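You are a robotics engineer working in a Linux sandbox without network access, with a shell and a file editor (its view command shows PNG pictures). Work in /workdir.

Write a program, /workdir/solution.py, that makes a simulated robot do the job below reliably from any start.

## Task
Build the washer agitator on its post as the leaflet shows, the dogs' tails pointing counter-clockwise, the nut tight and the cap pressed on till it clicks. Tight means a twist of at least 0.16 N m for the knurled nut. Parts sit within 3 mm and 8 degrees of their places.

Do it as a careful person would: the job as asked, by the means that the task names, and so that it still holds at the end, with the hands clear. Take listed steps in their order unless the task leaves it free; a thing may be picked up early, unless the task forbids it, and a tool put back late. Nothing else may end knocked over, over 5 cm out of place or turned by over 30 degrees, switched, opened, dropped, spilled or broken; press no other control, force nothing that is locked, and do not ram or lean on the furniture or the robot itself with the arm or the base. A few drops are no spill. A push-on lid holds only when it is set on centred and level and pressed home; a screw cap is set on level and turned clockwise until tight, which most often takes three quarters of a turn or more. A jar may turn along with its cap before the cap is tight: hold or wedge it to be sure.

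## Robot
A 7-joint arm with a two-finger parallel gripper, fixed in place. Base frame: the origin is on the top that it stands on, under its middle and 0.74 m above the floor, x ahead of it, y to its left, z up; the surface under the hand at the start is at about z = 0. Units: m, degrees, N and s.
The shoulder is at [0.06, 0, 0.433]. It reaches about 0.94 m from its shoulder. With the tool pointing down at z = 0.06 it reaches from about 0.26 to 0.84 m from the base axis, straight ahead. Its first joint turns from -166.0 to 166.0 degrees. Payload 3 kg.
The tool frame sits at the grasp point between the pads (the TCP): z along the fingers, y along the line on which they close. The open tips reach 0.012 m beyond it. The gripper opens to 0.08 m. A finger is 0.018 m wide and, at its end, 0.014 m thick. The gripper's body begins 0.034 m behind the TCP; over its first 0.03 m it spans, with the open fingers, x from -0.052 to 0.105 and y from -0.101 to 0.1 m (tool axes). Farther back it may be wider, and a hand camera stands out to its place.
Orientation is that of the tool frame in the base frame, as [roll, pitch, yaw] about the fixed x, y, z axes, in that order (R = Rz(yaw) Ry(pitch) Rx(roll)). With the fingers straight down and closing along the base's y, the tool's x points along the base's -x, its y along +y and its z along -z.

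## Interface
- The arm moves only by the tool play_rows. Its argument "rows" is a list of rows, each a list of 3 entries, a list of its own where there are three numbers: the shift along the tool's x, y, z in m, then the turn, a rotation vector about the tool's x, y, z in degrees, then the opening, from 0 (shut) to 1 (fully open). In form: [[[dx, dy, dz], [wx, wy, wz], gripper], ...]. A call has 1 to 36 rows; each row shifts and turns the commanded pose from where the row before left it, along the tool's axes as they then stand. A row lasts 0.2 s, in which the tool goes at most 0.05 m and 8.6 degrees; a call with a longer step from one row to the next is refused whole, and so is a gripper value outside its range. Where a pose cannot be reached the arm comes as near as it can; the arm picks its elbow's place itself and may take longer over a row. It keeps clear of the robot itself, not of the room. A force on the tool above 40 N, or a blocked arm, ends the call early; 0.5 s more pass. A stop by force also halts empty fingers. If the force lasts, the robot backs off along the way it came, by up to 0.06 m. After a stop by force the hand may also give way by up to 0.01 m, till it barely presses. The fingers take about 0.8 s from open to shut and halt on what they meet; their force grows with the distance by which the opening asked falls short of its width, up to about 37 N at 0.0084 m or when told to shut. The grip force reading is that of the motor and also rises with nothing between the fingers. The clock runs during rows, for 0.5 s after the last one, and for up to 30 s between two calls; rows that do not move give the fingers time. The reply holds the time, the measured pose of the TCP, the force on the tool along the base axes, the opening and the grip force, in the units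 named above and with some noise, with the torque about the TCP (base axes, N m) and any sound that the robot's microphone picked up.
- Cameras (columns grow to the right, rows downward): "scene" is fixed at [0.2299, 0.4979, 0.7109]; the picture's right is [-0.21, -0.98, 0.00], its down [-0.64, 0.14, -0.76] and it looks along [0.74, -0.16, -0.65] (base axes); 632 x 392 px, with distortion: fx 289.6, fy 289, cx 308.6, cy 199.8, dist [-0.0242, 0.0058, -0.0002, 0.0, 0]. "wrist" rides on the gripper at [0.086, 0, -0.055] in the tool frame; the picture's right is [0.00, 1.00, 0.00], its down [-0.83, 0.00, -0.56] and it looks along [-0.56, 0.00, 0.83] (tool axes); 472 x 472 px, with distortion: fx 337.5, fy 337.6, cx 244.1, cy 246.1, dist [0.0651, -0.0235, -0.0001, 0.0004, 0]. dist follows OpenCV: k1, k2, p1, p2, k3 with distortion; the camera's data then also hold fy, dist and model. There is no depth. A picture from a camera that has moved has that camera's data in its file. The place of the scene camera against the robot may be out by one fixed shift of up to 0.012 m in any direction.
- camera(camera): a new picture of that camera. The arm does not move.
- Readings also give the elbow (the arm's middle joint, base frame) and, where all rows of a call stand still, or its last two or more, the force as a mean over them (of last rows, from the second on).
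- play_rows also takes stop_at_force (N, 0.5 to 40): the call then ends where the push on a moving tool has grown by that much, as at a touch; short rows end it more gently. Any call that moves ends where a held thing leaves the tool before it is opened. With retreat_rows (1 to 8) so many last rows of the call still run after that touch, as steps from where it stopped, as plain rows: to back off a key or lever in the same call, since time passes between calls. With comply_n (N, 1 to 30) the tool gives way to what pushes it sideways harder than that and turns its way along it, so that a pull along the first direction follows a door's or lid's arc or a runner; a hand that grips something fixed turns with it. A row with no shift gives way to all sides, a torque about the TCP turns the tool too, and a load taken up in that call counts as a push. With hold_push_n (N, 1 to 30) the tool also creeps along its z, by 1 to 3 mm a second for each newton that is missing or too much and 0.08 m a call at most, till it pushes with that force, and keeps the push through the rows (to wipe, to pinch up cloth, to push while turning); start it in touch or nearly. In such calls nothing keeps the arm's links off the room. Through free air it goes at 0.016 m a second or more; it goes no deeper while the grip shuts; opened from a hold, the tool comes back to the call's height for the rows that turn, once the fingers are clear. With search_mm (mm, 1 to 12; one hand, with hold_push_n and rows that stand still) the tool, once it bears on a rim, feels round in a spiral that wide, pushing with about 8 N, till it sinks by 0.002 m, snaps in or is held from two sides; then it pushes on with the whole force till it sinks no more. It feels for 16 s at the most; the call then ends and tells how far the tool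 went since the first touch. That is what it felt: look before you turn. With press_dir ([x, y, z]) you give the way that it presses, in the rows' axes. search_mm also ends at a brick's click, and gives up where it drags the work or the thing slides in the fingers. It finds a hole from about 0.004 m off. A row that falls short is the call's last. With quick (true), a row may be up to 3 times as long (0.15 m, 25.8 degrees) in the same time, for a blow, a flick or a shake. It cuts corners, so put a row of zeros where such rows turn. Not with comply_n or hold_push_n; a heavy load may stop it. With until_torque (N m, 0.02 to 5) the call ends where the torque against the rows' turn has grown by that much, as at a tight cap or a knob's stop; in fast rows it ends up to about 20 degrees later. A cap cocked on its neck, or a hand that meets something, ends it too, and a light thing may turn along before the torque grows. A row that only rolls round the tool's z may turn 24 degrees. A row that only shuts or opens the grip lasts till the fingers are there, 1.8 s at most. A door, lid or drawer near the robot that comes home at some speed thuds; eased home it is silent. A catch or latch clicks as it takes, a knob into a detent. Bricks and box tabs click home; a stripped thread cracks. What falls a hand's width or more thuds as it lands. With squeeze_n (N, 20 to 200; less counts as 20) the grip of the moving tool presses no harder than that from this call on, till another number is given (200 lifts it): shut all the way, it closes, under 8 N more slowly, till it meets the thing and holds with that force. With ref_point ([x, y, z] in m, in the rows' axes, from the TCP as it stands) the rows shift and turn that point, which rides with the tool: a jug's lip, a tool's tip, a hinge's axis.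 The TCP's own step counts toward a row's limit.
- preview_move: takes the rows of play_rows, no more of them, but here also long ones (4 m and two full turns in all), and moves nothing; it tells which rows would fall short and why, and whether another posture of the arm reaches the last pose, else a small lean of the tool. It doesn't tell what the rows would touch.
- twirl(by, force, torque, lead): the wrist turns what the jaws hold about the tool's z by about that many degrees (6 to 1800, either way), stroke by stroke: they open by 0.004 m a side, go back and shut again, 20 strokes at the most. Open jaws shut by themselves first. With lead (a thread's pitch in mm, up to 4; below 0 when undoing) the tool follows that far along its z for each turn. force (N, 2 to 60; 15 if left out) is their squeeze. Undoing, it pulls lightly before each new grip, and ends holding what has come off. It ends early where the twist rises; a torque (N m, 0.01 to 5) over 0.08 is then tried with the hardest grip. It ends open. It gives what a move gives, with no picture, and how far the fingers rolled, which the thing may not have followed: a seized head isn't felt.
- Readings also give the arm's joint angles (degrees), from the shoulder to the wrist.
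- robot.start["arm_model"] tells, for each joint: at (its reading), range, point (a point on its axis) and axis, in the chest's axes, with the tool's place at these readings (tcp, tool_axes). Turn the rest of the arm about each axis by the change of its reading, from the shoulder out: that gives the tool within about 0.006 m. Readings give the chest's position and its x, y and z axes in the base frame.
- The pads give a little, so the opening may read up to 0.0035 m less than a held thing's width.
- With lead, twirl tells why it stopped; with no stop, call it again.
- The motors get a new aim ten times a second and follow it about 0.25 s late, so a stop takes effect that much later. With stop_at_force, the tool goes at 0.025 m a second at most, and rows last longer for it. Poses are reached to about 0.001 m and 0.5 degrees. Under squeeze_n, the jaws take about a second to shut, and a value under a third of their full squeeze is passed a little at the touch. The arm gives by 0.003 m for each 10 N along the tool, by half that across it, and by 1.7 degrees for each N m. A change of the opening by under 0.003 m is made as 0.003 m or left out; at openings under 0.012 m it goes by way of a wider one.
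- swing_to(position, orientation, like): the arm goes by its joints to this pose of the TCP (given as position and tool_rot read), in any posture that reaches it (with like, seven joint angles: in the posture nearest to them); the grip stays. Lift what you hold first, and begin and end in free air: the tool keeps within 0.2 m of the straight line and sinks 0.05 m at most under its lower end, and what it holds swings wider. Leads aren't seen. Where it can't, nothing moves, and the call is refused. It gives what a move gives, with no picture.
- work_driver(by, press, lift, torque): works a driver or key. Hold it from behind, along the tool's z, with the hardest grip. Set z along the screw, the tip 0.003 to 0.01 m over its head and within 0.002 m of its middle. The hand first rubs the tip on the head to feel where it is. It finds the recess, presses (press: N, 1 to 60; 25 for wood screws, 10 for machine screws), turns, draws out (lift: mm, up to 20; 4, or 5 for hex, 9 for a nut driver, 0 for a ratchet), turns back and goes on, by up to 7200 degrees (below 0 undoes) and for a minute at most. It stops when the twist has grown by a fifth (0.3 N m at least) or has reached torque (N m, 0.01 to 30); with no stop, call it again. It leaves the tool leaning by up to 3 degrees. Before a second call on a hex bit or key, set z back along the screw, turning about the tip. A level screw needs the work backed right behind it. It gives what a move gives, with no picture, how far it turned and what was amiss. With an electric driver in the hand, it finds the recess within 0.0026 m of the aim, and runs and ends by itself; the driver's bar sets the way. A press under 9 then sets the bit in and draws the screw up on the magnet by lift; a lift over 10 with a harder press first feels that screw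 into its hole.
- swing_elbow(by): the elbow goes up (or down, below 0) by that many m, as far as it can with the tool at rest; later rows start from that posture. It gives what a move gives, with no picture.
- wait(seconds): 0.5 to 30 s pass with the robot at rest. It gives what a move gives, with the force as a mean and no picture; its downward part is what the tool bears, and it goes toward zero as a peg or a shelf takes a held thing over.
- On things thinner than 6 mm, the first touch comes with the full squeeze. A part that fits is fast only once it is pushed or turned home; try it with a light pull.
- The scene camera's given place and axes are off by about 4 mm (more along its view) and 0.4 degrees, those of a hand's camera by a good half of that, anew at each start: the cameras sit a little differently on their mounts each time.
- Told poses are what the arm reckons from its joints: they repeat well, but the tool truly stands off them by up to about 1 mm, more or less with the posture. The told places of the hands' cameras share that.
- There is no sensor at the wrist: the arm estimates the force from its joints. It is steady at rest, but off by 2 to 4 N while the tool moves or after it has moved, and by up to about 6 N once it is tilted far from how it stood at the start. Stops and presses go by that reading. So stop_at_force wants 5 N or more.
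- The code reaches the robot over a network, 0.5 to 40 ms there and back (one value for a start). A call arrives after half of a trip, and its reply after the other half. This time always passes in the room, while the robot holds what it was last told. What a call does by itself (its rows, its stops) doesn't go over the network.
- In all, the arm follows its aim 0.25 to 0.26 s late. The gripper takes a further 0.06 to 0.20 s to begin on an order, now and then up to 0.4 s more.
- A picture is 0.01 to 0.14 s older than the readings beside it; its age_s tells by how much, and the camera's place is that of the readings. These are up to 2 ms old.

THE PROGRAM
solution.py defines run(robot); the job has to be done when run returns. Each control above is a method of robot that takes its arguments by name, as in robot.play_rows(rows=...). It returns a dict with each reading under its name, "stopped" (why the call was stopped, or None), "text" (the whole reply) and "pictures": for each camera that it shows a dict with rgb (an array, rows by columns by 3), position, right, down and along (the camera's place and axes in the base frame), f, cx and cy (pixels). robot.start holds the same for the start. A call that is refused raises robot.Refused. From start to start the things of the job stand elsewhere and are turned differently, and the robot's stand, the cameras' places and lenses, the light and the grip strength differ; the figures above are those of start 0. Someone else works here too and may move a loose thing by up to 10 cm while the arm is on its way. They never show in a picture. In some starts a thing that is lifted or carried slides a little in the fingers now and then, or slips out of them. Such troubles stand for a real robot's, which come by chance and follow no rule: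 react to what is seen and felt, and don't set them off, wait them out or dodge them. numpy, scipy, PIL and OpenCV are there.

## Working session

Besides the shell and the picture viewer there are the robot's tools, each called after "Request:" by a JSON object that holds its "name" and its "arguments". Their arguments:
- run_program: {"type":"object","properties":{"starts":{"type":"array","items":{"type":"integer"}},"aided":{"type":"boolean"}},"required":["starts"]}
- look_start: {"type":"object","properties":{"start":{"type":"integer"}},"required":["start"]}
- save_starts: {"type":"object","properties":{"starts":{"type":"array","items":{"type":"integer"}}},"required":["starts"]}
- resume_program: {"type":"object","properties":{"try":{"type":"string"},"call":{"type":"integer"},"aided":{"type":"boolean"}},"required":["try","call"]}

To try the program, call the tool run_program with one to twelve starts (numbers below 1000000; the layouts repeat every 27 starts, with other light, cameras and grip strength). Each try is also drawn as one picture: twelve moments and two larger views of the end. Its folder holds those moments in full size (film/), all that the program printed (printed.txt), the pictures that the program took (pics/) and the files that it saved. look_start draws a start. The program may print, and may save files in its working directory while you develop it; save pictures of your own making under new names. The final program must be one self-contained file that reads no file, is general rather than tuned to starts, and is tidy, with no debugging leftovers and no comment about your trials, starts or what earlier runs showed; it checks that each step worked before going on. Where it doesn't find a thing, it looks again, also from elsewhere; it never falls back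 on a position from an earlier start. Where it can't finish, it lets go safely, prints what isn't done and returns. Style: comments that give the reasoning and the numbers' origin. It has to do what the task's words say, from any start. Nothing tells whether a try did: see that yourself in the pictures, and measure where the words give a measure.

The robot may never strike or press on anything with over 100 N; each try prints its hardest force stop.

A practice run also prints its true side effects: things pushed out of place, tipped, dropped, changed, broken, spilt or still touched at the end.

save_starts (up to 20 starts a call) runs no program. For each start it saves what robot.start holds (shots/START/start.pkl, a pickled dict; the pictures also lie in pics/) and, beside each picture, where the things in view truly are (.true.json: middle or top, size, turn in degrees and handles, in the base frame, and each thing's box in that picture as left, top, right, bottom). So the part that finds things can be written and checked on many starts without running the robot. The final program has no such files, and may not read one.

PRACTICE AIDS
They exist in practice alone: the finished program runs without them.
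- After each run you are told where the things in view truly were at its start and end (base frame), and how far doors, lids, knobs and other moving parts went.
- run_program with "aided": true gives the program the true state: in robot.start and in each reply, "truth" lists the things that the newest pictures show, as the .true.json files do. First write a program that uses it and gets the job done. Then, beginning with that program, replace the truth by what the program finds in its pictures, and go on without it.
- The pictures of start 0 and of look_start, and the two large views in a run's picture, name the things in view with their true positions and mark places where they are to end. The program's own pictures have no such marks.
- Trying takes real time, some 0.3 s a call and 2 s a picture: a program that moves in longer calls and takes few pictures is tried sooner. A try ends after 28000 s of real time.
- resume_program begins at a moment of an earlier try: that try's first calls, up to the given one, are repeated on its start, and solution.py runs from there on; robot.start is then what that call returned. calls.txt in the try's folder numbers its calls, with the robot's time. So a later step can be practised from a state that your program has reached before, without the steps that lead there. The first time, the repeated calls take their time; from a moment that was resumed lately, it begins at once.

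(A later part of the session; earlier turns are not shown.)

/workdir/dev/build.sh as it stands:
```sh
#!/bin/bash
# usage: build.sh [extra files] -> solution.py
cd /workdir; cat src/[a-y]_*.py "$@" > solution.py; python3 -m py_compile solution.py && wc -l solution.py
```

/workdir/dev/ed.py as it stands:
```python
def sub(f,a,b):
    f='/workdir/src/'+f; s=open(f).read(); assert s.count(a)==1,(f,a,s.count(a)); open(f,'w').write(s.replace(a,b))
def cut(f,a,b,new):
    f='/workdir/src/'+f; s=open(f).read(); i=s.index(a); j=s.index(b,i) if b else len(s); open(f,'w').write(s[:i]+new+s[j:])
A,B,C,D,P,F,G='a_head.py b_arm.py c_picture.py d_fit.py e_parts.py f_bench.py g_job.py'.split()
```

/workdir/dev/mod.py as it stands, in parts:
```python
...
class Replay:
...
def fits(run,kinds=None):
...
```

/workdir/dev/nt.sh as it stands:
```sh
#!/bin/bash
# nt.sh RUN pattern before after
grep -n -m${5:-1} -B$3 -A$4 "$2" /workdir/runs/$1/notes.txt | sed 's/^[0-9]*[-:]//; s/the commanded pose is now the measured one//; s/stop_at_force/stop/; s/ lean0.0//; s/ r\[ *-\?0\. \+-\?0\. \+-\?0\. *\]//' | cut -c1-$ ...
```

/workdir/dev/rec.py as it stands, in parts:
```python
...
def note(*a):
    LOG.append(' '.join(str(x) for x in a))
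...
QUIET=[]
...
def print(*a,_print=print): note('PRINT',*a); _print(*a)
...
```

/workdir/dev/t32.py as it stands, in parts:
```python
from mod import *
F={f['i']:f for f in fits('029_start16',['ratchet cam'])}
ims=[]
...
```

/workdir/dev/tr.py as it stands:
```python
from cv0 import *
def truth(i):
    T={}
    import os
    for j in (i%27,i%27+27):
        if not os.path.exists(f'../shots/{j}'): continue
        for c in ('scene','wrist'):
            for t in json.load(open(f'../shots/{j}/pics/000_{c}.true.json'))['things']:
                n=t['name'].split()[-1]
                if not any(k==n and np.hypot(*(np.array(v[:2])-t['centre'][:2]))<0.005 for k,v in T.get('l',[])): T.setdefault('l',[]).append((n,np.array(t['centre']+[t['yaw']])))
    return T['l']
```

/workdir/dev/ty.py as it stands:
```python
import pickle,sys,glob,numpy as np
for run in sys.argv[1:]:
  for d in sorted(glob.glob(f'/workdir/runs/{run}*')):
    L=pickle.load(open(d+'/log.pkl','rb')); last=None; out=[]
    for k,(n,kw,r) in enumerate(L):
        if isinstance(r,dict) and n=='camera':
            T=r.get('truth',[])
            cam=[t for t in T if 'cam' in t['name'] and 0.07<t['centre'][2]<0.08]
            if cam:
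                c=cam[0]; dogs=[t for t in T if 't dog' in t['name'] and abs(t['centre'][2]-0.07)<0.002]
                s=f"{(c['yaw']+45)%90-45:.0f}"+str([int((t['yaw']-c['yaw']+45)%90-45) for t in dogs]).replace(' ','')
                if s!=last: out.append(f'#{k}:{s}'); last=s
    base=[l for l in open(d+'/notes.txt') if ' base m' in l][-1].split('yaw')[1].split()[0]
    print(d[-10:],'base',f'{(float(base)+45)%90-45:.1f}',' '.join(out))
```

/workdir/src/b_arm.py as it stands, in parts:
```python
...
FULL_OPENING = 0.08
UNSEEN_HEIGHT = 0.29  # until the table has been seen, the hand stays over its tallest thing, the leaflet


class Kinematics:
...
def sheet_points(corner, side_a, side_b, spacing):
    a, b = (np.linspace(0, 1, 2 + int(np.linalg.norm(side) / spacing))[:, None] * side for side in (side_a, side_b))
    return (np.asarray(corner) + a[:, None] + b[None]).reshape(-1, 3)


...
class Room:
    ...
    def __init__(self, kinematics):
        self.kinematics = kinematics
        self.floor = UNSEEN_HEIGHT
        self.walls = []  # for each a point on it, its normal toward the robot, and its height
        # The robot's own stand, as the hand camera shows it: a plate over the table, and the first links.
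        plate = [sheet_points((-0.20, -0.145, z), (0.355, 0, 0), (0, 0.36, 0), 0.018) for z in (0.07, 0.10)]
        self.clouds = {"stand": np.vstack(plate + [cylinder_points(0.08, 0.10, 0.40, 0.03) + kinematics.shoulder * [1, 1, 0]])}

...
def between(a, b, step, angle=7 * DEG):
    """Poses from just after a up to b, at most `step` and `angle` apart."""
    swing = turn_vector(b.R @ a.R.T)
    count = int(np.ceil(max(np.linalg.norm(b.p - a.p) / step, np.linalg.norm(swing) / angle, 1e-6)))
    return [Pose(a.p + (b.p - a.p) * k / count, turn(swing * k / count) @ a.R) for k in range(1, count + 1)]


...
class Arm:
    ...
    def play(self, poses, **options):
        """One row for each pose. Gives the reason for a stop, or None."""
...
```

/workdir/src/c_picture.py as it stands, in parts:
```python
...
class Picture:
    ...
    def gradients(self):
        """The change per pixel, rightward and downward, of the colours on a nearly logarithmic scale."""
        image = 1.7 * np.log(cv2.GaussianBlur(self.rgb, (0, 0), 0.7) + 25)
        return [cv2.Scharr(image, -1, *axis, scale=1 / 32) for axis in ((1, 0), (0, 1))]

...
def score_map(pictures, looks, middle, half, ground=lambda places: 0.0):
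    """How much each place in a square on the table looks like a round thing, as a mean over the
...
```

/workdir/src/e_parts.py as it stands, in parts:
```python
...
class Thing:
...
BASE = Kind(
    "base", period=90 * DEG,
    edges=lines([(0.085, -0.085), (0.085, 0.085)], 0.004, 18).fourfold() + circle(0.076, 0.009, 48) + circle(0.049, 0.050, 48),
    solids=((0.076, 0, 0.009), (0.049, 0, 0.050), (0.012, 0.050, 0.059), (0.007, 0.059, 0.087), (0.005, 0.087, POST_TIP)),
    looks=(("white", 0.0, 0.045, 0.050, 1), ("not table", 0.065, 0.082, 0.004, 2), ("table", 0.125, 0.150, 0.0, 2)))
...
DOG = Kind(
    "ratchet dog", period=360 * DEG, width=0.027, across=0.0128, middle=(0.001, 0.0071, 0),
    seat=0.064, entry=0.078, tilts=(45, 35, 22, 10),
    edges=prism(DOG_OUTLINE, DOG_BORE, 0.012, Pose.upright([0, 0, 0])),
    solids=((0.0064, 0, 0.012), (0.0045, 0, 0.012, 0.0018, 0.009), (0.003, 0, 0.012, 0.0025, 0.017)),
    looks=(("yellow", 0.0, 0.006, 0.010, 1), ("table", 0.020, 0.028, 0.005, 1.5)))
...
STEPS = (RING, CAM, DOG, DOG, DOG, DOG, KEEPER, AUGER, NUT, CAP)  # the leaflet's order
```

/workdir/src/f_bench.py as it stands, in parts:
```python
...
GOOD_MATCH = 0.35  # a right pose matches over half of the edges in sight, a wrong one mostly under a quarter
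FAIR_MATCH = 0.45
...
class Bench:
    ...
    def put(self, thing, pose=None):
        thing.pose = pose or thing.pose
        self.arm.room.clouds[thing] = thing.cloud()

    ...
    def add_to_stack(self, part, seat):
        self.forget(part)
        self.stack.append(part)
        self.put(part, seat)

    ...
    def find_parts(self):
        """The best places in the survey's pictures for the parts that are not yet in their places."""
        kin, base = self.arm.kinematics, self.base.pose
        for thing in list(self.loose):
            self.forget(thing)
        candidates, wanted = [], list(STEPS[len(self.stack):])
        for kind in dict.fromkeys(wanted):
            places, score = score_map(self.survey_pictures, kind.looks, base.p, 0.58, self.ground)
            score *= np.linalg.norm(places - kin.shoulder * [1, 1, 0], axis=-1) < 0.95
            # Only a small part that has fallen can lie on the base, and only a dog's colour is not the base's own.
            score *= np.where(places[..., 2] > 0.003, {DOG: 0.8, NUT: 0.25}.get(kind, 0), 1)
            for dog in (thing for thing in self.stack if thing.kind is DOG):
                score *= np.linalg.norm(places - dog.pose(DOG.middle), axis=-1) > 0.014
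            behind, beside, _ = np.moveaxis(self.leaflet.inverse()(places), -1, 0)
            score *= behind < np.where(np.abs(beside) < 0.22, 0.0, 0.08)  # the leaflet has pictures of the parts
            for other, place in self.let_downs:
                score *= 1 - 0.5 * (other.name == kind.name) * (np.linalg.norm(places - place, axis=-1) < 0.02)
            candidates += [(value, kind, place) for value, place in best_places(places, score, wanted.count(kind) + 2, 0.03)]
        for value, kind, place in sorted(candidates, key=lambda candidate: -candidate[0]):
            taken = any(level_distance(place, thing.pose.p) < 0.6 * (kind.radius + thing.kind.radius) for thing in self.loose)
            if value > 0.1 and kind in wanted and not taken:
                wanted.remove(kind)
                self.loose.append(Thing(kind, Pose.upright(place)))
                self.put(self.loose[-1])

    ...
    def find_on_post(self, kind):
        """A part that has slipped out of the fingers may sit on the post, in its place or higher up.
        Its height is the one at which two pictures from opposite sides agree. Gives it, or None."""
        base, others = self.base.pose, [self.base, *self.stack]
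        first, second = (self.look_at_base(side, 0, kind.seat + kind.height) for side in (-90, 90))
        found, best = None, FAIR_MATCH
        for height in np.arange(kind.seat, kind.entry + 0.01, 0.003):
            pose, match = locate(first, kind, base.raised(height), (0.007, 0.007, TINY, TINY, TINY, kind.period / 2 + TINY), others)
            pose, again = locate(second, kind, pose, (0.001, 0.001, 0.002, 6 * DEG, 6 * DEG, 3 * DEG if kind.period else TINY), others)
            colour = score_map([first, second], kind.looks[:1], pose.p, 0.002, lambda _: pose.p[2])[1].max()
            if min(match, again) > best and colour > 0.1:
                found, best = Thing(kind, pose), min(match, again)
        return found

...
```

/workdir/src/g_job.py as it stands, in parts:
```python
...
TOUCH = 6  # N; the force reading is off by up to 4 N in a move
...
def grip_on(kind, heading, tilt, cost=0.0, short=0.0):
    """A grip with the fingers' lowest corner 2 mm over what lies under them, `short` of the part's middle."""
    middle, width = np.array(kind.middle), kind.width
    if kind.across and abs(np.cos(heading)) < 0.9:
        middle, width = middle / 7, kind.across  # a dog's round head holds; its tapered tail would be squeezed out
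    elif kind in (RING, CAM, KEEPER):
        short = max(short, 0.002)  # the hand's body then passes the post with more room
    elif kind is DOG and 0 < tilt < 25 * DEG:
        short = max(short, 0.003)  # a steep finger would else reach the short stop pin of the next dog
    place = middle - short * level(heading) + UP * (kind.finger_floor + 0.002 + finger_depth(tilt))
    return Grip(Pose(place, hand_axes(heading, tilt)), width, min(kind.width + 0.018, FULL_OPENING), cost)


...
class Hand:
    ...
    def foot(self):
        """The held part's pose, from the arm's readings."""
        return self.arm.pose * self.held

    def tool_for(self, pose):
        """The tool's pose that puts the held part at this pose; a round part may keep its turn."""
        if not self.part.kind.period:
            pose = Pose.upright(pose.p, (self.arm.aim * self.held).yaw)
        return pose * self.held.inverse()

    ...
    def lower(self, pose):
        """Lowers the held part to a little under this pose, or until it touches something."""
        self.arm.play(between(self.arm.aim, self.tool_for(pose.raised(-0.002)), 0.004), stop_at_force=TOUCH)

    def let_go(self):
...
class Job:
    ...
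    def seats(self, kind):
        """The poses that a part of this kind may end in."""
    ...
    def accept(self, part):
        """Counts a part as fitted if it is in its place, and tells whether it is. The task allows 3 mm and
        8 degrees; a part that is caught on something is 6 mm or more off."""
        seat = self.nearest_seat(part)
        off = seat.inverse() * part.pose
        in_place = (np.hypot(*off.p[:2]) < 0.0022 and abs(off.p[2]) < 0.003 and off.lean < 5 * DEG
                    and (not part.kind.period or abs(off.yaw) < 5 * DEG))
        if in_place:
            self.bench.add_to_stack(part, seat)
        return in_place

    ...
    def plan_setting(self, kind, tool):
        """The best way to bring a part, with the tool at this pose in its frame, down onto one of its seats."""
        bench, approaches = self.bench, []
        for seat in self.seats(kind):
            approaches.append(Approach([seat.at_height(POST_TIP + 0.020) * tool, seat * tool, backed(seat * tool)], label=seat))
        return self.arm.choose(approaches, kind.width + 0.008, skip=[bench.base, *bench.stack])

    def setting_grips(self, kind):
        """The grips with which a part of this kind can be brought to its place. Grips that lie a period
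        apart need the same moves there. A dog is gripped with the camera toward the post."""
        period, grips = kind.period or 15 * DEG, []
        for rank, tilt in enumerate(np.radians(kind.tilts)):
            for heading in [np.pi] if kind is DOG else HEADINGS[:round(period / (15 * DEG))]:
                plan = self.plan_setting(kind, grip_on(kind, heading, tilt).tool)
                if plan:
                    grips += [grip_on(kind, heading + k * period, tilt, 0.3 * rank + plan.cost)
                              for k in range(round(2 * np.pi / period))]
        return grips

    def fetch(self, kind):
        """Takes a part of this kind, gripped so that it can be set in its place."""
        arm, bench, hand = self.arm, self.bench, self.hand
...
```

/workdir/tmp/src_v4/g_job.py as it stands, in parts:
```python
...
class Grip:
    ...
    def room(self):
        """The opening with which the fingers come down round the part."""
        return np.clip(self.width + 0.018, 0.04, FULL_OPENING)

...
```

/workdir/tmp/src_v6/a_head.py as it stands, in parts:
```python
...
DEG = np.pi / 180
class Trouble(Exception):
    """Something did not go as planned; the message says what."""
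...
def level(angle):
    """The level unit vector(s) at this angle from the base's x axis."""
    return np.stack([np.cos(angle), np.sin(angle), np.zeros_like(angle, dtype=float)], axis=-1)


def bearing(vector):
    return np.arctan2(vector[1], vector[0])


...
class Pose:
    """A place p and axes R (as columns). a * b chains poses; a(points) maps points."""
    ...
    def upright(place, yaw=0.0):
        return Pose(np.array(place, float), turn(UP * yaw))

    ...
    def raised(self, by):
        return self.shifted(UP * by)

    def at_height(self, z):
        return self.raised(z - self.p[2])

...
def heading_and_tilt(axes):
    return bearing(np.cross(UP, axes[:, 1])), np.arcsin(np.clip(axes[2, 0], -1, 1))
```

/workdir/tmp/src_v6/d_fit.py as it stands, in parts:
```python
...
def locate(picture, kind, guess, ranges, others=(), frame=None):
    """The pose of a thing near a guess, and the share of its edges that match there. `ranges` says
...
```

View /workdir/tmp/m.png

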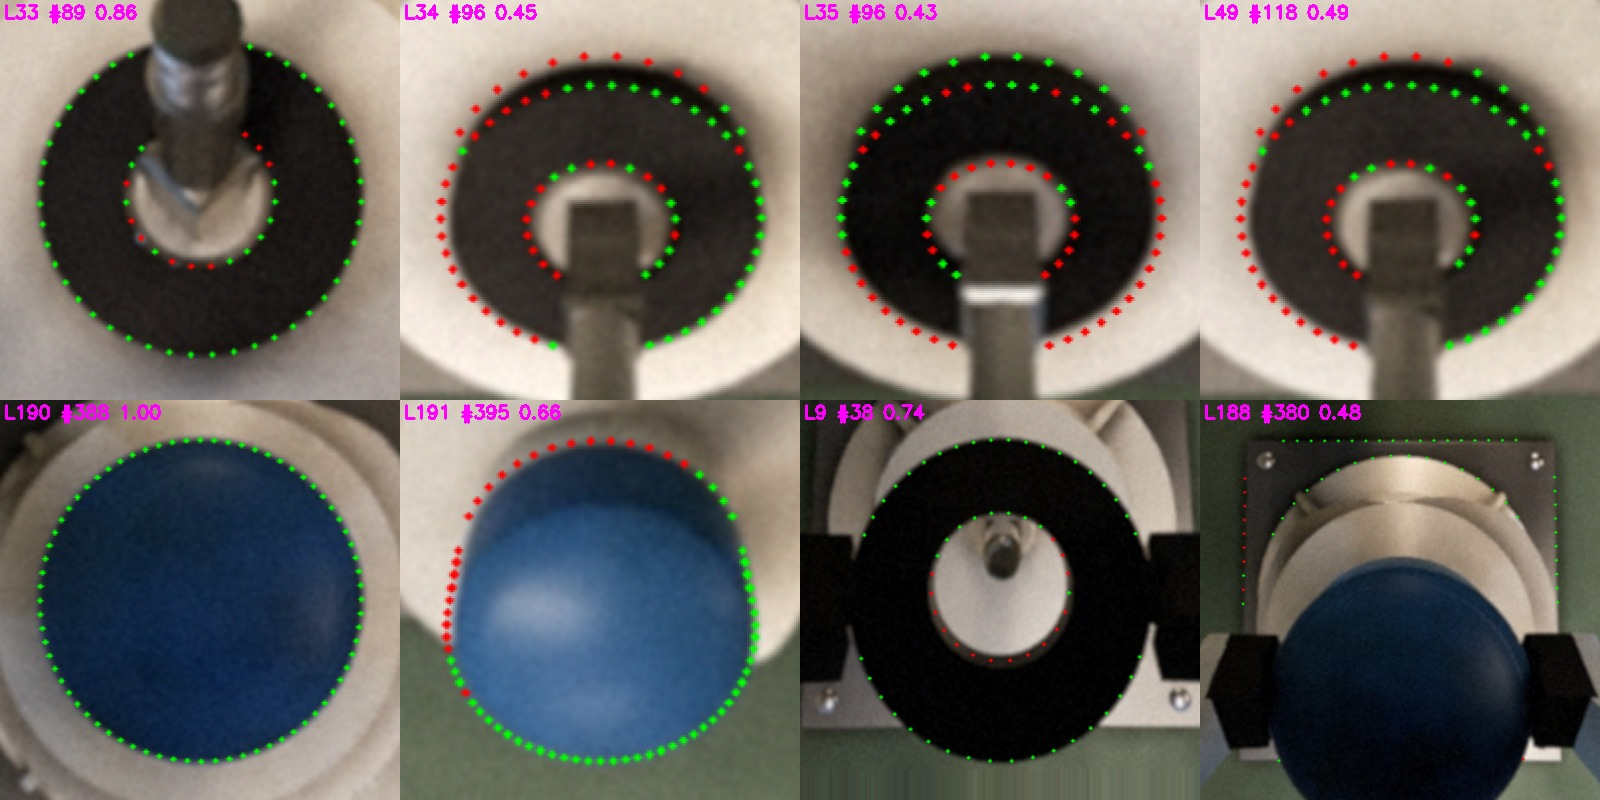

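```bash
cd /workdir/dev; cat > t33.py <<'E'
from mod import *
import sys
def grads(rgb,mode):
    if mode==0:
        image=1.7*np.log(cv2.GaussianBlur(rgb,(0,0),0.7)+25); return [cv2.Scharr(image,-1,*a,scale=1/32) for a in((1,0),(0,1))]
    image=cv2.GaussianBlur(rgb,(0,0),0.7); n=cv2.GaussianBlur(rgb,(0,0),mode)+25
    return [1.7*cv2.Scharr(image,-1,*a,scale=1/32)/n for a in((1,0),(0,1))]
modes=(0,1.5,2.5,4)
tot={}
for run in ('029_start18','029_start15','029_start20','028_start9','028_start10','027_start6'):
    res={}
    for f in fits(run):
        if f['who'] not in('set_on','hover','check_place','measure') or f['match']<0.45: continue
        if f['kind'] is DOG and f['i']%3: continue
        row=[]
        for m in modes:
            p=f['picture']; p.__dict__['gradients']=grads(p.rgb,m)
            pose,match=locate(p,f['kind'],f['guess'],f['ranges'],f['others'],f['frame'])
            row.append((match,1000*(pose.p[2]-f['kind'].seat)))
        res.setdefault('m',[]).append([r[0] for r in row]); tot.setdefault((f['kind'].name,f['who']),[]).append([r[0] for r in row])
        if f['who']=='set_on': res.setdefault('z',[]).append([r[1] for r in row])
    print(run,np.mean(res['m'],0).round(2),np.min(res['m'],0).round(2),np.array(res['z']).T.round(1).tolist())
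for k,v in sorted(tot.items()): print(k,len(v),np.mean(v,0).round(2),np.min(v,0).round(2))
E
python3 t33.py
```

```text
029_start18 [0.73 0.73 0.76 0.77] [0.47 0.47 0.46 0.41] [[-3.4, -2.2, -0.5, -0.8, -0.1, -3.4], [-3.3, -2.1, -0.5, -0.9, -0.1, -3.3], [-2.8, -1.8, -0.5, -0.9, -0.4, -2.8], [-2.4, -1.6, -0.6, -0.9, -0.6, -2.6]]
029_start15 [0.75 0.76 0.78 0.8 ] [0.48 0.48 0.48 0.48] [[-1.9, -0.9, 0.5, -0.3, -0.2, -2.0], [-1.8, -0.9, 0.4, -0.3, -0.2, -1.9], [-1.4, -0.6, 0.3, -0.3, -0.2, -1.6], [-1.1, -0.4, 0.3, -0.2, -0.3, -1.4]]
029_start20 [0.78 0.78 0.79 0.8 ] [0.5  0.49 0.47 0.46] [[-2.1, -1.4, -0.1, -0.3, -1.1, -2.0], [-2.0, -1.3, -0.1, -0.3, -1.0, -1.9], [-1.6, -1.1, -0.2, -0.2, -0.9, -1.7], [-1.4, -0.9, -0.3, -0.1, -0.8, -1.6]]
028_start9 [0.82 0.82 0.83 0.83] [0.45 0.44 0.41 0.43] [[-0.7, -0.6, 0.1, 0.3, -0.5, -0.1], [-0.7, -0.6, 0.1, 0.3, -0.5, -0.1], [-0.3, -0.3, 0.0, 0.3, -0.4, -0.1], [-0.1, -0.2, -0.0, 0.4, -0.3, -0.1]]
028_start10 [0.83 0.83 0.83 0.83] [0.49 0.48 0.41 0.41] [[-0.3, -0.1, 0.1, 0.5, -0.4, -0.4], [-0.2, -0.1, 0.1, 0.5, -0.4, -0.4], [0.1, 0.2, 0.1, 0.5, -0.2, -0.3], [0.3, 0.3, 0.0, 0.5, -0.2, -0.2]]
027_start6 [0.81 0.81 0.82 0.82] [0.49 0.49 0.42 0.43] [[-0.3, -0.1, 0.2, 6.5, 0.2, -1.1], [-0.2, -0.0, 0.2, 6.6, 0.2, -1.1], [0.1, 0.2, 0.2, 6.5, 0.2, -0.8], [0.3, 0.3, 0.1, 6.3, 0.2, -0.7]]
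('base', 'hover') 59 [0.74 0.74 0.73 0.73] [0.45 0.44 0.41 0.41]
('bearing ring', 'check_place') 15 [0.79 0.79 0.79 0.79] [0.54 0.53 0.51 0.5 ]
('bearing ring', 'measure') 30 [0.74 0.74 0.76 0.78] [0.51 0.51 0.53 0.57]
('bearing ring', 'set_on') 6 [0.89 0.89 0.88 0.87] [0.86 0.86 0.83 0.78]
('cap', 'check_place') 12 [0.73 0.74 0.74 0.75] [0.51 0.54 0.53 0.54]
('cap', 'measure') 24 [0.9  0.9  0.92 0.93] [0.62 0.64 0.72 0.82]
('cap', 'set_on') 6 [0.99 0.99 0.99 0.99] [0.96 0.96 0.96 0.96]
('dog keeper', 'check_place') 12 [0.88 0.89 0.92 0.93] [0.65 0.65 0.67 0.67]
('dog keeper', 'measure') 24 [0.84 0.84 0.85 0.84] [0.63 0.64 0.67 0.67]
('dog keeper', 'set_on') 6 [0.86 0.86 0.86 0.87] [0.8  0.8  0.82 0.82]
('knurled nut', 'check_place') 12 [0.87 0.87 0.87 0.86] [0.73 0.72 0.73 0.74]
('knurled nut', 'measure') 26 [0.76 0.76 0.79 0.82] [0.56 0.56 0.66 0.64]
('knurled nut', 'set_on') 6 [0.85 0.86 0.88 0.87] [0.74 0.78 0.82 0.83]
('ratchet cam', 'check_place') 12 [0.82 0.83 0.84 0.84] [0.69 0.7  0.56 0.56]
('ratchet cam', 'hover') 47 [0.76 0.77 0.82 0.84] [0.47 0.47 0.53 0.5 ]
('ratchet cam', 'measure') 24 [0.77 0.77 0.79 0.8 ] [0.61 0.61 0.63 0.66]
('ratchet cam', 'set_on') 6 [0.8  0.81 0.84 0.86] [0.65 0.66 0.71 0.74]
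('ratchet dog', 'check_place') 19 [0.93 0.94 0.96 0.96] [0.62 0.64 0.78 0.77]
('ratchet dog', 'measure') 35 [0.8 0.8 0.8 0.8] [0.48 0.48 0.48 0.41]
('spiral auger', 'check_place') 12 [0.75 0.74 0.74 0.72] [0.57 0.56 0.56 0.48]
('spiral auger', 'measure') 31 [0.63 0.63 0.63 0.63] [0.51 0.52 0.42 0.43]
('spiral auger', 'set_on') 6 [0.83 0.83 0.83 0.83] [0.49 0.49 0.48 0.46]
```

```bash
cd /workdir/dev; cat > e41.py <<'E'
from ed import *
sub(C,'''        """The change per pixel, rightward and downward, of the colours on a nearly logarithmic scale."""
        image = 1.7 * np.log(cv2.GaussianBlur(self.rgb, (0, 0), 0.7) + 25)
        return [cv2.Scharr(image, -1, *axis, scale=1 / 32) for axis in ((1, 0), (0, 1))]''','''        """The change of the colours per pixel, rightward and downward, as a share of the brightness
        round about, so that edges in the shade count as much as those in the light."""
        image, around = (cv2.GaussianBlur(self.rgb, (0, 0), blur) for blur in (0.7, 3))
        return [1.7 * cv2.Scharr(image, -1, *axis, scale=1 / 32) / (around + 25) for axis in ((1, 0), (0, 1))]''')
sub(P,"tilts=(45, 35, 22, 10),","tilts=(45, 35, 22, 10, 0),")
sub(G,"elif kind is DOG and 0 < tilt < 25 * DEG:","elif kind is DOG and 0 <= tilt < 25 * DEG:")
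sub(G,'''        """Lowers the held part to a little under this pose, or until it touches something."""
        self.arm.play(between(self.arm.aim, self.tool_for(pose.raised(-0.002)), 0.004), stop_at_force=TOUCH)
''','''        """Lowers the held part to a little under this pose, or until it touches something. Then the push is
        taken off, or else the hand would spring down when it opens."""
        arm = self.arm
        arm.play(between(arm.aim, self.tool_for(pose.raised(-0.002)), 0.004), stop_at_force=TOUCH)
        if arm.pose.p[2] > arm.aim.p[2] + 0.0007:
            arm.play([arm.aim.at_height(arm.pose.p[2])])
''')
sub(G,'''        8 degrees; a part that is caught on something is 6 mm or more off."""''','''        8 degrees; a part that is caught on something is 6 mm or more off. None can sink below its seat."""''')
sub(G,"abs(off.p[2]) < 0.003 and off.lean","off.p[2] < 0.003 and off.lean")
sub(B,'''        # The robot's own stand, as the hand camera shows it: a plate over the table, and the first links.
        plate = [sheet_points((-0.20, -0.145, z), (0.355, 0, 0), (0, 0.36, 0), 0.018) for z in (0.07, 0.10)]
''','''        size = np.diag([*(STAND[1] - STAND[0]), 0])
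        plate = [sheet_points((*STAND[0], z), size[0], size[1], 0.018) for z in (0.07, 0.10)]
''')
sub(B,'''UNSEEN_HEIGHT = 0.29  # until the table has been seen, the hand stays over its tallest thing, the leaflet
''','''UNSEEN_HEIGHT = 0.29  # until the table has been seen, the hand stays over its tallest thing, the leaflet
STAND = np.array([(-0.20, -0.145), (0.155, 0.215)])  # two corners of the robot's own plate, as the hand camera shows it
''')
sub(F,'''            score *= np.linalg.norm(places - kin.shoulder * [1, 1, 0], axis=-1) < 0.95
''','''            score *= np.linalg.norm(places - kin.shoulder * [1, 1, 0], axis=-1) < 0.95
            score *= np.any((places[..., :2] < STAND[0] - 0.03) | (places[..., :2] > STAND[1] + 0.03), axis=-1)
''')
sub(F,"        found, best = None, FAIR_MATCH\n","        found, best = None, GOOD_MATCH\n")
sub(G,'''                              for k in range(round(2 * np.pi / period))]
        return grips
''','''                              for k in range(round(2 * np.pi / period))]
        if not grips:
            raise Trouble(f"there is no way to bring the {kind.name} to its place")
        return grips
''')
E
python3 e41.py
cat > t34.py <<'E'
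# planner sweep: can each part be brought to the post for other places of the base?
from mod import *
import sys
r=Replay('029_start16'); job=Job(r); arm,bench=job.arm,job.bench
arm.room.floor=0
for x,y,yaw in [(x,y,yaw) for x in (0.38,0.41,0.44,0.54,0.60) for y in (0.03,0.16) for yaw in (0,20)]+[(0.438,-0.255,-45),(0.40,-0.22,-45),(0.35,-0.25,-45),(0.50,-0.36,-45)]:
    for n in list(arm.room.clouds):
        if n!='stand': arm.room.clouds.pop(n)
    bench.base=Thing(BASE,Pose.upright([x,y,0],yaw*DEG)); bench.put(bench.base); bench.stack=[]
    away=level(yaw*DEG-np.pi/2); foot=Pose.upright(bench.base.pose.p+0.21*away,bearing(away))
    arm.room.clouds["leaflet"] = foot(sheet_points((-0.005, -0.225, 0), (0.193, 0, 0.270), (0, 0.45, 0), 0.012))
    arm.room.walls = [(foot.p + 0.27 * away, -away, np.inf), (foot.p + 0.09 * away, -away, 0.2)]
    out=[]
    for kind in STEPS:
        try:
            g=job.setting_grips(kind); b=min(g,key=lambda g:g.cost); plan=job.plan_setting(kind,b.tool)
            out.append(f"{kind.name[-3:]}{heading_and_tilt(b.tool.R)[1]/DEG:.0f}:{plan.cost:.1f}"); seat=plan.label
        except Trouble: out.append(kind.name[-3:]+':NONE'); seat=job.seats(kind)[0]
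        bench.add_to_stack(Thing(kind,seat),seat)
    print(x,y,yaw,*out)
E
python3 t34.py
```

```text
0.38 0.03 0 ing44:0.1 cam44:0.1 dog45:0.1 dog45:0.4 dog35:0.5 dog:NONE per44:0.1 ger35:0.1 nut0:2.5 cap20:0.1
0.38 0.03 20 ing44:0.1 cam44:0.1 dog45:0.1 dog35:0.3 dog45:1.1 dog22:4.9 per44:0.1 ger35:0.1 nut0:2.5 cap20:0.1
0.38 0.16 0 ing44:0.1 cam44:0.1 dog45:0.1 dog45:0.2 dog35:0.8 dog22:2.9 per44:0.1 ger35:0.1 nut0:1.1 cap20:0.1
0.38 0.16 20 ing44:0.1 cam44:0.1 dog45:0.1 dog45:0.4 dog35:0.5 dog0:2.5 per44:0.1 ger35:0.1 nut0:1.1 cap20:0.1
0.41 0.03 0 ing44:0.1 cam44:0.1 dog45:0.1 dog45:0.4 dog35:0.4 dog0:2.7 per44:0.1 ger35:0.1 nut0:1.4 cap20:0.1
0.41 0.03 20 ing44:0.1 cam44:0.1 dog45:0.1 dog35:0.3 dog45:0.6 dog0:2.6 per44:0.1 ger35:0.1 nut0:1.4 cap20:0.1
0.41 0.16 0 ing44:0.1 cam44:0.1 dog45:0.1 dog45:0.2 dog35:0.7 dog0:1.4 per44:0.1 ger35:0.1 nut0:0.2 cap0:0.2
0.41 0.16 20 ing44:0.1 cam44:0.1 dog45:0.1 dog45:0.4 dog35:0.4 dog0:1.5 per44:0.1 ger35:0.1 nut0:0.2 cap0:0.2
0.44 0.03 0 ing44:0.1 cam44:0.1 dog45:0.1 dog45:0.4 dog35:0.4 dog0:1.6 per44:0.1 ger35:0.1 nut0:0.3 cap0:0.3
0.44 0.03 20 ing44:0.1 cam44:0.1 dog45:0.1 dog35:0.3 dog45:0.6 dog0:1.5 per44:0.1 ger35:0.1 nut0:0.3 cap0:0.3
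0.44 0.16 0 ing44:0.1 cam44:0.1 dog45:0.1 dog45:0.3 dog35:0.6 dog0:0.6 per44:0.1 ger35:0.1 nut0:0.0 cap0:0.0
0.44 0.16 20 ing44:0.1 cam44:0.1 dog45:0.1 dog45:0.4 dog35:0.4 dog0:0.6 per44:0.1 ger35:0.1 nut0:0.0 cap0:0.0
0.54 0.03 0 ing44:0.1 cam44:0.1 dog45:0.1 dog45:0.4 dog35:0.4 dog0:0.4 per44:0.1 ger35:0.1 nut0:0.1 cap0:0.1
0.54 0.03 20 ing44:0.1 cam44:0.1 dog45:0.1 dog35:0.2 dog45:0.6 dog0:1.3 per44:0.1 ger35:0.1 nut0:0.1 cap0:0.1
0.54 0.16 0 ing44:0.1 cam44:0.1 dog45:0.1 dog45:0.3 dog35:0.5 dog0:0.3 per44:0.1 ger35:0.1 nut0:0.0 cap0:0.0
0.54 0.16 20 ing44:0.1 cam44:0.1 dog45:0.1 dog45:0.4 dog35:0.3 dog0:0.4 per44:0.1 ger35:0.1 nut0:0.0 cap0:0.0
0.6 0.03 0 ing44:0.1 cam44:0.1 dog45:0.4 dog35:0.1 dog35:0.3 dog10:0.4 per44:0.1 ger35:0.1 nut0:0.1 cap0:0.1
0.6 0.03 20 ing44:0.1 cam44:0.1 dog35:0.1 dog35:0.2 dog45:0.6 dog35:2.2 per44:0.1 ger35:0.1 nut0:0.1 cap0:0.1
0.6 0.16 0 ing44:0.1 cam44:0.1 dog45:0.3 dog35:0.1 dog35:0.4 dog10:0.4 per44:0.1 ger35:0.1 nut0:0.0 cap0:0.0
0.6 0.16 20 ing44:0.1 cam44:0.1 dog35:0.1 dog45:0.4 dog35:0.3 dog10:0.4 per44:0.1 ger35:0.1 nut0:0.0 cap0:0.0
0.438 -0.255 -45 ing44:0.1 cam44:0.1 dog45:0.1 dog45:0.3 dog35:0.5 dog0:0.4 per44:0.1 ger35:0.1 nut0:0.1 cap0:0.1
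0.4 -0.22 -45 ing44:0.1 cam44:0.1 dog45:0.1 dog45:0.3 dog35:0.5 dog0:0.8 per44:0.1 ger35:0.1 nut0:0.1 cap0:0.1
0.35 -0.25 -45 ing44:0.1 cam44:0.1 dog45:0.1 dog45:0.4 dog35:0.5 dog0:1.5 per44:0.1 ger35:0.1 nut0:0.3 cap0:0.3
0.5 -0.36 -45 ing44:0.2 cam44:0.2 dog45:0.4 dog35:0.1 dog35:0.4 dog10:0.4 per44:0.2 ger35:0.1 nut0:0.1 cap0:0.1
```

```bash
cd /workdir; cat > dev/x_post.py <<'E'

_inst=Job.install
def probe(self,kind,when):
    if kind is DOG: return
    QUIET.append([])
    try: r=self.bench.find_on_post(kind)
    finally: got=QUIET.pop()
    pairs=[(min(a[0],b[0]),b[-1].p[2]-kind.seat,score_map([a[1],b[1]],kind.looks[:1],b[-1].p,0.002,lambda _:b[-1].p[2])[1].max()) for a,b in zip(got[::2],got[1::2])]
    pairs.sort(reverse=True)
    note('PROBE',kind.name,when,'found' if r else 'none',*[f'm{m:.2f} z{z*1000:.1f} c{c:.2f} |' for m,z,c in pairs[:3]])
def inst(self,kind,count,attempt):
    if not attempt: probe(self,kind,'absent')
    _inst(self,kind,count,attempt)
    probe(self,kind,'present')
Job.install=inst
E
dev/build.sh dev/rec.py dev/x_post.py
```

```text
1851 solution.py
```

Request:
{"name": "run_program", "arguments": {"starts": [16,18,21,22], "aided": true}}

```text
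start 16: the program ran to its end; ended at 783 s after 406 calls; force stops 0; side effects: none; picture: runs/030_start16/film.png
truly, at the start (base frame, m): bearing ring middle [0.598, -0.007, 0.005], turned -37.0 degrees; ratchet cam middle [0.558, -0.114, 0.017], turned 163.0 degrees; ratchet dog middle [0.628, 0.151, 0.006], turned -42.0 degrees; ratchet dog middle [0.715, -0.004, 0.006], turned 55.0 degrees; ratchet dog middle [0.384, -0.092, 0.006], turned -12.0 degrees; ratchet dog middle [0.563, 0.177, 0.006], turned 110.0 degrees; dog keeper middle [0.855, -0.012, 0.008], turned 132.0 degrees; spiral auger middle [0.259, 0.045, 0.041], turned 177.0 degrees; knurled nut middle [0.307, 0.18, 0.01], turned -150.0 degrees; agitator cap middle [0.431, 0.204, 0.016], turned 108.0 degrees
truly, at the end (base frame, m): spiral auger middle [0.444, 0.028, 0.091], turned 162.0 degrees; agitator cap middle [0.439, 0.03, 0.141], turned 108.0 degrees
Fitting the knurled nut: the knurled nut has slid in the fingers.
The agitator is built.
calls 407 real 495 cpu 56

start 18: the program ran to its end; ended at 845 s after 453 calls; force stops 0; side effects: none; picture: runs/030_start18/film.png
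truly, at the start (base frame, m): bearing ring middle [0.382, 0.18, 0.005], turned -116.0 degrees; ratchet cam middle [0.852, 0.064, 0.017], turned -16.0 degrees; ratchet dog middle [0.774, -0.078, 0.006], turned -76.0 degrees; ratchet dog middle [0.599, 0.213, 0.006], turned 180.0 degrees; ratchet dog middle [0.496, 0.183, 0.006], turned -135.0 degrees; ratchet dog middle [0.816, 0.194, 0.006], turned -80.0 degrees; dog keeper middle [0.495, -0.124, 0.008], turned 9.0 degrees; spiral auger middle [0.31, -0.11, 0.041], turned 149.0 degrees; knurled nut middle [0.644, 0.185, 0.01], turned -91.0 degrees; agitator cap middle [0.264, 0.059, 0.016], turned 28.0 degrees
truly, at the end (base frame, m): spiral auger middle [0.496, 0.031, 0.091], turned -179.0 degrees; agitator cap middle [0.49, 0.031, 0.141], turned 102.0 degrees
Fitting the ratchet cam: the ratchet cam can't be made out in the hand.
Fitting the cap: the cap has slid in the fingers.
The agitator is built.
calls 454 real 513 cpu 63

start 21: the program ran to its end; ended at 800 s after 418 calls; force stops 0; side effects: none; picture: runs/030_start21/film.png
truly, at the start (base frame, m): bearing ring middle [0.698, 0.228, 0.005], turned -153.0 degrees; ratchet cam middle [0.243, 0.143, 0.017], turned -124.0 degrees; ratchet dog middle [0.729, -0.002, 0.006], turned -130.0 degrees; ratchet dog middle [0.51, 0.212, 0.006], turned 4.0 degrees; ratchet dog middle [0.625, 0.26, 0.006], turned -62.0 degrees; ratchet dog middle [0.716, -0.063, 0.006], turned -41.0 degrees; dog keeper middle [0.635, 0.103, 0.008], turned -167.0 degrees; spiral auger middle [0.283, -0.046, 0.041], turned 72.0 degrees; knurled nut middle [0.434, 0.285, 0.01], turned -3.0 degrees; agitator cap middle [0.361, 0.233,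 0.016], turned -46.0 degrees; leaflet middle [0.42, -0.258, 0.133], turned 178.0 degrees
truly, at the end (base frame, m): spiral auger middle [0.441, 0.075, 0.091], turned 102.0 degrees; agitator cap middle [0.44, 0.081, 0.141], turned -91.0 degrees
Fitting the ratchet dog: the ratchet dog has slid in the fingers.
Fitting the ratchet dog: the ratchet dog is not where it was.
The agitator is built.
calls 419 real 504 cpu 62

start 22: the program ran to its end; ended at 697 s after 344 calls; force stops 0; side effects: none; picture: runs/030_start22/film.png
truly, at the start (base frame, m): bearing ring middle [0.697, 0.353, 0.005], turned 118.0 degrees; ratchet cam middle [0.597, 0.274, 0.017], turned -26.0 degrees; ratchet dog middle [0.56, 0.448, 0.006], turned -20.0 degrees; ratchet dog middle [0.508, 0.434, 0.006], turned -128.0 degrees; ratchet dog middle [0.542, 0.582, 0.006], turned -94.0 degrees; ratchet dog middle [0.629, 0.384, 0.006], turned -52.0 degrees; dog keeper middle [0.387, 0.445, 0.008], turned 176.0 degrees; spiral auger middle [0.318, 0.163, 0.041], turned -99.0 degrees; knurled nut middle [0.338, 0.337, 0.01], turned 74.0 degrees; agitator cap middle [0.214, 0.312, 0.016], turned -135.0 degrees; leaflet middle [0.739, 0.122, 0.133], turned -143.0 degrees
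truly, at the end (base frame, m): spiral auger middle [0.432, 0.267, 0.091], turned -100.0 degrees; agitator cap middle [0.431, 0.261, 0.141], turned -133.0 degrees
Fitting the bearing ring: a move was cut short (the held thing left the tool; the commanded pose is now the measured one).
The agitator is built.
calls 345 real 438 cpu 48
```

```bash
cd /workdir; grep -h PROBE runs/030*/notes.txt | sort | cut -c7-120; cd dev; python3 ty.py 030
```

```text
bearing ring absent none m0.08 z18.2 c0.01 | m0.08 z15.2 c0.00 | m0.07 z0.3 c0.00 |
bearing ring absent none m0.11 z-0.9 c0.00 | m0.11 z16.9 c0.00 | m0.09 z5.5 c0.00 |
bearing ring absent none m0.13 z15.3 c0.00 | m0.10 z18.4 c0.00 | m0.10 z6.1 c0.00 |
bearing ring absent none m0.16 z15.8 c0.00 | m0.12 z18.6 c0.00 | m0.10 z0.3 c0.00 |
bearing ring present found m0.48 z-0.9 c0.89 | m0.23 z9.1 c0.56 | m0.22 z3.1 c0.81 |
bearing ring present found m0.71 z0.1 c0.87 | m0.19 z6.1 c0.68 | m0.16 z14.9 c0.55 |
bearing ring present found m0.81 z-0.3 c0.86 | m0.16 z12.6 c0.53 | m0.14 z3.4 c0.80 |
bearing ring present found m0.83 z-0.7 c0.88 | m0.61 z1.1 c0.86 | m0.14 z11.3 c0.55 |
cap absent none m0.13 z0.0 c0.00 | m0.12 z14.9 c0.00 | m0.12 z9.2 c0.00 |
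cap absent none m0.13 z3.5 c0.00 | m0.11 z0.4 c0.00 | m0.10 z6.4 c0.00 |
cap absent none m0.16 z0.3 c0.00 | m0.15 z3.2 c0.00 | m0.13 z6.3 c0.00 |
cap absent none m0.17 z5.0 c0.00 | m0.14 z14.2 c0.01 | m0.14 z8.0 c0.00 |
cap present found m0.60 z-1.2 c0.98 | m0.08 z3.2 c0.95 | m0.05 z15.3 c0.60 |
cap present found m0.65 z-1.1 c1.00 | m0.09 z9.1 c0.77 | m0.07 z15.1 c0.64 |
cap present found m0.84 z-1.3 c1.00 | m0.12 z2.0 c0.98 | m0.07 z5.1 c0.87 |
cap present found m0.87 z-0.1 c1.00 | m0.10 z3.4 c0.96 | m0.05 z6.4 c0.86 |
dog keeper absent none m0.24 z5.1 c0.03 | m0.23 z7.7 c0.03 | m0.20 z2.1 c0.03 |
dog keeper absent none m0.26 z0.4 c0.06 | m0.23 z2.7 c0.06 | m0.22 z12.4 c0.06 |
dog keeper absent none m0.26 z0.6 c0.03 | m0.23 z6.8 c0.03 | m0.21 z12.3 c0.03 |
dog keeper absent none m0.28 z6.2 c0.06 | m0.25 z8.7 c0.06 | m0.23 z0.3 c0.08 |
dog keeper present found m0.64 z-0.7 c0.80 | m0.17 z3.5 c0.77 | m0.12 z9.1 c0.64 |
dog keeper present found m0.66 z0.2 c0.86 | m0.20 z3.8 c0.84 | m0.17 z6.0 c0.78 |
dog keeper present found m0.72 z-0.5 c0.88 | m0.21 z3.6 c0.86 | m0.18 z5.7 c0.80 |
dog keeper present found m0.80 z-0.8 c0.80 | m0.17 z4.9 c0.73 | m0.14 z2.4 c0.79 |
knurled nut absent none m0.21 z0.1 c0.05 | m0.19 z3.3 c0.08 | m0.19 z5.8 c0.06 |
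knurled nut absent none m0.21 z6.2 c0.08 | m0.21 z3.8 c0.07 | m0.20 z12.2 c0.06 |
knurled nut absent none m0.30 z-0.2 c0.12 | m0.24 z6.0 c0.12 | m0.22 z3.7 c0.12 |
knurled nut absent none m0.31 z-1.1 c0.08 | m0.25 z1.7 c0.06 | m0.20 z11.2 c0.06 |
knurled nut present found m0.68 z-0.8 c0.80 | m0.34 z3.3 c0.80 | m0.32 z6.1 c0.57 |
knurled nut present found m0.84 z-0.2 c0.78 | m0.33 z3.7 c0.87 | m0.28 z6.4 c0.64 |
knurled nut present found m0.85 z-0.9 c0.81 | m0.27 z1.7 c0.87 | m0.24 z5.0 c0.71 |
knurled nut present found m0.91 z-0.2 c0.77 | m0.29 z4.0 c0.78 | m0.25 z15.0 c0.18 |
ratchet cam absent none m0.18 z12.5 c0.00 | m0.15 z18.4 c0.00 | m0.15 z6.1 c0.00 |
ratchet cam absent none m0.18 z14.0 c0.00 | m0.18 z7.7 c0.00 | m0.16 z4.8 c0.00 |
ratchet cam absent none m0.19 z2.9 c0.00 | m0.16 z0.2 c0.00 | m0.15 z8.9 c0.00 |
ratchet cam absent none m0.22 z24.6 c0.00 | m0.19 z6.0 c0.00 | m0.18 z36.3 c0.02 |
ratchet cam present found m0.65 z-0.5 c1.00 | m0.41 z2.5 c1.00 | m0.23 z8.8 c0.99 |
ratchet cam present found m0.78 z-0.6 c1.00 | m0.25 z5.7 c0.99 | m0.25 z3.5 c0.99 |
ratchet cam present found m0.81 z-0.3 c1.00 | m0.62 z0.9 c1.00 | m0.30 z4.2 c0.99 |
ratchet cam present found m0.84 z0.7 c1.00 | m0.44 z2.7 c1.00 | m0.27 z9.3 c1.00 |
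spiral auger absent none m0.11 z3.0 c0.22 | m0.11 z0.3 c0.27 | m0.11 z5.9 c0.20 |
spiral auger absent none m0.12 z6.3 c0.16 | m0.11 z21.2 c0.08 | m0.11 z3.4 c0.18 |
spiral auger absent none m0.13 z-1.1 c0.20 | m0.10 z2.0 c0.18 | m0.08 z22.9 c0.08 |
spiral auger absent none m0.14 z6.2 c0.21 | m0.13 z3.1 c0.22 | m0.11 z18.1 c0.14 |
spiral auger present found m0.67 z-0.4 c0.56 | m0.50 z2.6 c0.51 | m0.27 z6.1 c0.46 |
spiral auger present found m0.69 z-0.4 c0.68 | m0.50 z2.3 c0.63 | m0.25 z5.9 c0.57 |
spiral auger present found m0.76 z-0.8 c0.65 | m0.46 z4.7 c0.56 | m0.42 z2.2 c0.59 |
spiral auger present found m0.79 z0.4 c0.65 | m0.61 z2.6 c0.61 | m0.30 z6.2 c0.54 |
30_start16 base -0.3 #84:0[] #134:2[-2] #141:1[-1] #163:0[0,1] #169:0[0,-1] #192:0[1,-1,-1] #198:0[-1,-1,-1] #221:0[-1,0,-1,-1] #226:0[-1,1,-1,-1] #232:0[-1,-1,-1] #266:0[-1,0,-1,-1] #269:0[-1,-1,-1]
30_start18 base 0.5 #126:0[] #158:0[0] #167:1[-1] #190:0[0,0] #217:0[0,0,2] #263:1[0,0,2,-1] #327:1[0,0,1,-1]
30_start21 base -0.2 #84:-3[] #114:-2[-1] #121:-1[1] #212:0[1,-1] #218:1[1,-2] #240:2[-1,1,-3] #246:1[-1,1,-2] #248:1[1,-2] #263:1[-1,1,-2] #269:0[-1,3,-2,0] #280:0[3,-2,0] #306:0[-1,3,-2,0] #308:0[3,-2,0] #310:0[-1,3,-2,0] #312:0[3,-2,0] #314:0[-1,3,-2,0] #317:0[3,-2,0]
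30_start22 base 44.9 #78:-45[] #108:-45[0] #135:-45[0,0] #164:-44[-1,0,-1] #172:-45[0,0,0] #195:-45[0,1,0,0] #225:-45[0,0,0,0]
```

```bash
cd /workdir; dev/nt.sh 030_start18 "made out in the hand" 12 1 1 170; echo; dev/nt.sh 030_start22 "left the tool" 8 8 1 190; echo;  dev/nt.sh 030_start21 "slid in the fingers" 8 8 1 170; dev/nt.sh 030_start21 "dog is not where it was" 6 0 1 170
```

```text
  #70 play_ 10 {'stop': 8} t112.0 p[850.9 62.8 33.6] F[1.5, 0.1, 0.9] o40.8 g0.1  
 L16 #71 et cam m0.85 p[852.4 64.4 0.1] yaw-15.7 d[0.3 0.2 -0.0] r[-0.  -0.  -0.4]
  #72 play_ 1  t113.0 p[850.8 62.7 33.6] F[1.5, 0.1, 1.0] o21.8 g43.3  
  #73 play_ 8  t115.1 p[836.8 39.1 74.7] F[0.7, 0.5, -0.2] o21.8 g43.0  
 L17 #74 et cam m0.84 p[837.9 41.0 41.0] yaw-15.2 lean0.2 d[0.1 0.5 -0.2] r[ 0.1 -0.2  0. ]
  #75 swing 0  t116.8 p[836.5 38.7 219.9] F[0.4, 0.0, -0.7] o21.8 g43.0 [-3, 50, 1, 80, 61, 44, 74] 
  #76 swing 0  t119.1 p[491.5 29.0 219.9] F[0.3, 2.8, 0.9] o21.4 g42.9 [-1, 25, 0, 118, 10, 80, 9] 
  #77 swing 0  t119.9 p[492.4 29.8 195.9] F[0.9, 1.4, 0.9] o21.4 g43.7 [-1, 28, 0, 118, 10, 78, 9] 
set_on 
  #78 play_ 4 {'stop': 8} t121.2 p[492.1 29.7 196.0] F[1.0, 1.3, 0.9] o21.4 g43.5  
 L18 #79 et cam m0.41 p[490.6 29.9 161.7] yaw89.7 lean1.1 d[-0.5 -0.0 -0.6] r[-0.1  1.  -0.5]
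 L19 #79 et cam m0.37 p[489.3 30.5 157.1] yaw89.7 lean0.2 d[0.9 -0.2 3.9] r[-0.2 -0.2 -0.5]
TROUBLE in set_on: the ratchet cam can't be made out in the hand
TROUBLE in install: the ratchet cam can't be made out in the hand

 L6 #32 g ring m0.85 p[696.3 353.1 0.3] yaw0.0 d[-0.1 -0.2 -0.0]
  #33 play_ 6  t57.1 p[683.2 375.6 42.5] F[-0.8, -1.3, 3.8] o72.1 g0.1  
  #34 play_ 9 {'stop': 8} t59.4 p[695.4 354.5 16.8] F[-0.1, -1.3, 3.6] o72.1 g0.0  
 L7 #35 g ring m0.80 p[696.8 353.3 0.3] yaw-0.0 d[0.5 0.2 0.0]
  #36 play_ 1  t61.0 p[695.5 354.6 16.9] F[-0.3, -1.3, 3.8] o51.4 g43.7  
  #37 play_ 7  t62.9 p[681.2 378.9 57.4] F[1.5, -1.1, 3.2] o51.4 g43.7  
 L8 #38 g ring m0.93 p[682.2 377.2 40.9] yaw0.0 lean0.7 d[0.2 -0.6 0.0] r[-0.1 -0.6 -0. ]
  #39 swing 0  t64.6 p[681.2 379.2 219.3] F[-0.4, -2.0, 3.6] o51.4 g44.3 [42, 54, -2, 71, -44, 72, -58] 
  #40 swing 0  t67.0 p[437.5 262.7 218.8] F[0.3, -0.1, 2.3] o0.0 g16.6 [35, 29, -1, 110, 2, 84, 2] heard: thud | stopped: the held thing left the tool; 
TROUBLE in install: a move was cut short (the held thing left the tool; )
PRINT Fitting the bearing ring: a move was cut short (the held thing left the tool; ).
install bearing ring  
empty_hand
  #41 play_ 1  t67.9 p[437.5 262.7 218.7] F[0.4, -0.1, 2.3] o10.1 g0.1  
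  #42 play_ 8  t70.0 p[478.2 287.9 269.9] F[1.0, -0.1, 1.6] o10.1 g0.0  
  #43 play_ 1  t71.3 p[478.2 287.9 269.8] F[1.0, -0.1, 1.5] o80.1 g0.0  
  #44 play_ 1  t72.1 p[478.2 287.9 269.8] F[1.0, -0.2, 1.6] o80.1 g0.1  

  #135 swing 0  t208.9 p[432.3 107.8 179.4] F[1.0, 2.5, 0.1] o25.5 g27.8 [25, 13, 1, 145, -44, 48, -26] 
set_on 
  #136 play_ 4 {'stop': 8} t210.2 p[432.3 107.8 179.2] F[1.4, 3.0, -0.6] o25.5 g28.5  
 L48 #137 et dog m0.79 p[439.3 107.3 158.5] yaw89.3 lean0.2 d[0.1 0.0 -3.2] r[ 0.   0.3 -0.8]
 L49 #137 et cam m0.91 p[439.1 79.2 60.3] yaw-0.7 d[-0.5 -0.3 -0.1] r[-0.  -0.  -0.6]
  #138 play_ 3  t211.4 p[432.3 107.9 182.2] F[1.2, 3.3, 0.6] o25.5 g28.0  
  #139 play_ 19 {'stop': 8} t215.7 p[432.6 108.4 102.2] F[-0.6, 2.4, 0.7] o25.5 g28.2  
 L50 #140 et dog m0.88 p[439.4 108.0 81.2] yaw88.8 lean0.5 d[-0.0 -0.2 -0.3] r[-0.1  0.3 -0.5]
TROUBLE in set_on: the ratchet dog has slid in the fingers
TROUBLE in install: the ratchet dog has slid in the fingers
PRINT Fitting the ratchet dog: the ratchet dog has slid in the fingers.
install ratchet dog  
empty_hand
  #141 play_ 17 {'stop': 12} t219.7 p[432.4 108.4 175.4] F[-0.3, 2.4, -0.3] o25.5 g28.1  
put_aside
put_down 
  #142 swing 0  t222.3 p[573.6 293.6 57.6] F[1.4, 0.8, 1.8] o25.5 g28.1 [33, 60, 1, 80, -16, 73, -17] 
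  #167 play_ 1  t263.3 p[714.3 -61.6 75.6] F[1.6, 2.3, 1.2] o45.0 g0.1  
  #168 swing 0  t264.9 p[738.6 -83.0 82.2] F[0.5, 1.1, 0.2] o45.0 g0.0 [-9, 65, -1, 66, 13, 69, 25] 
 L59 #169 et dog m0.97 p[711.3 -68.6 0.4] yaw-41.8 d[0.5 -0.1 -0.0] r[-0.  -0.  -0.1]
  #170 play_ 6  t266.6 p[729.0 -74.7 49.3] F[-0.6, 0.6, 2.5] o45.0 g0.0  
  #171 play_ 10 {'stop': 8} t269.1 p[719.1 -65.4 16.6] F[0.7, 1.3, 1.8] o45.0 g0.1  
 L60 #172 et dog m0.00 p[711.2 -68.6 0.4] yaw-41.7 d[-0.0 0.0 -0.0] r[-0.  -0.   0.1]
TROUBLE in pick: the ratchet dog is not where it was
```

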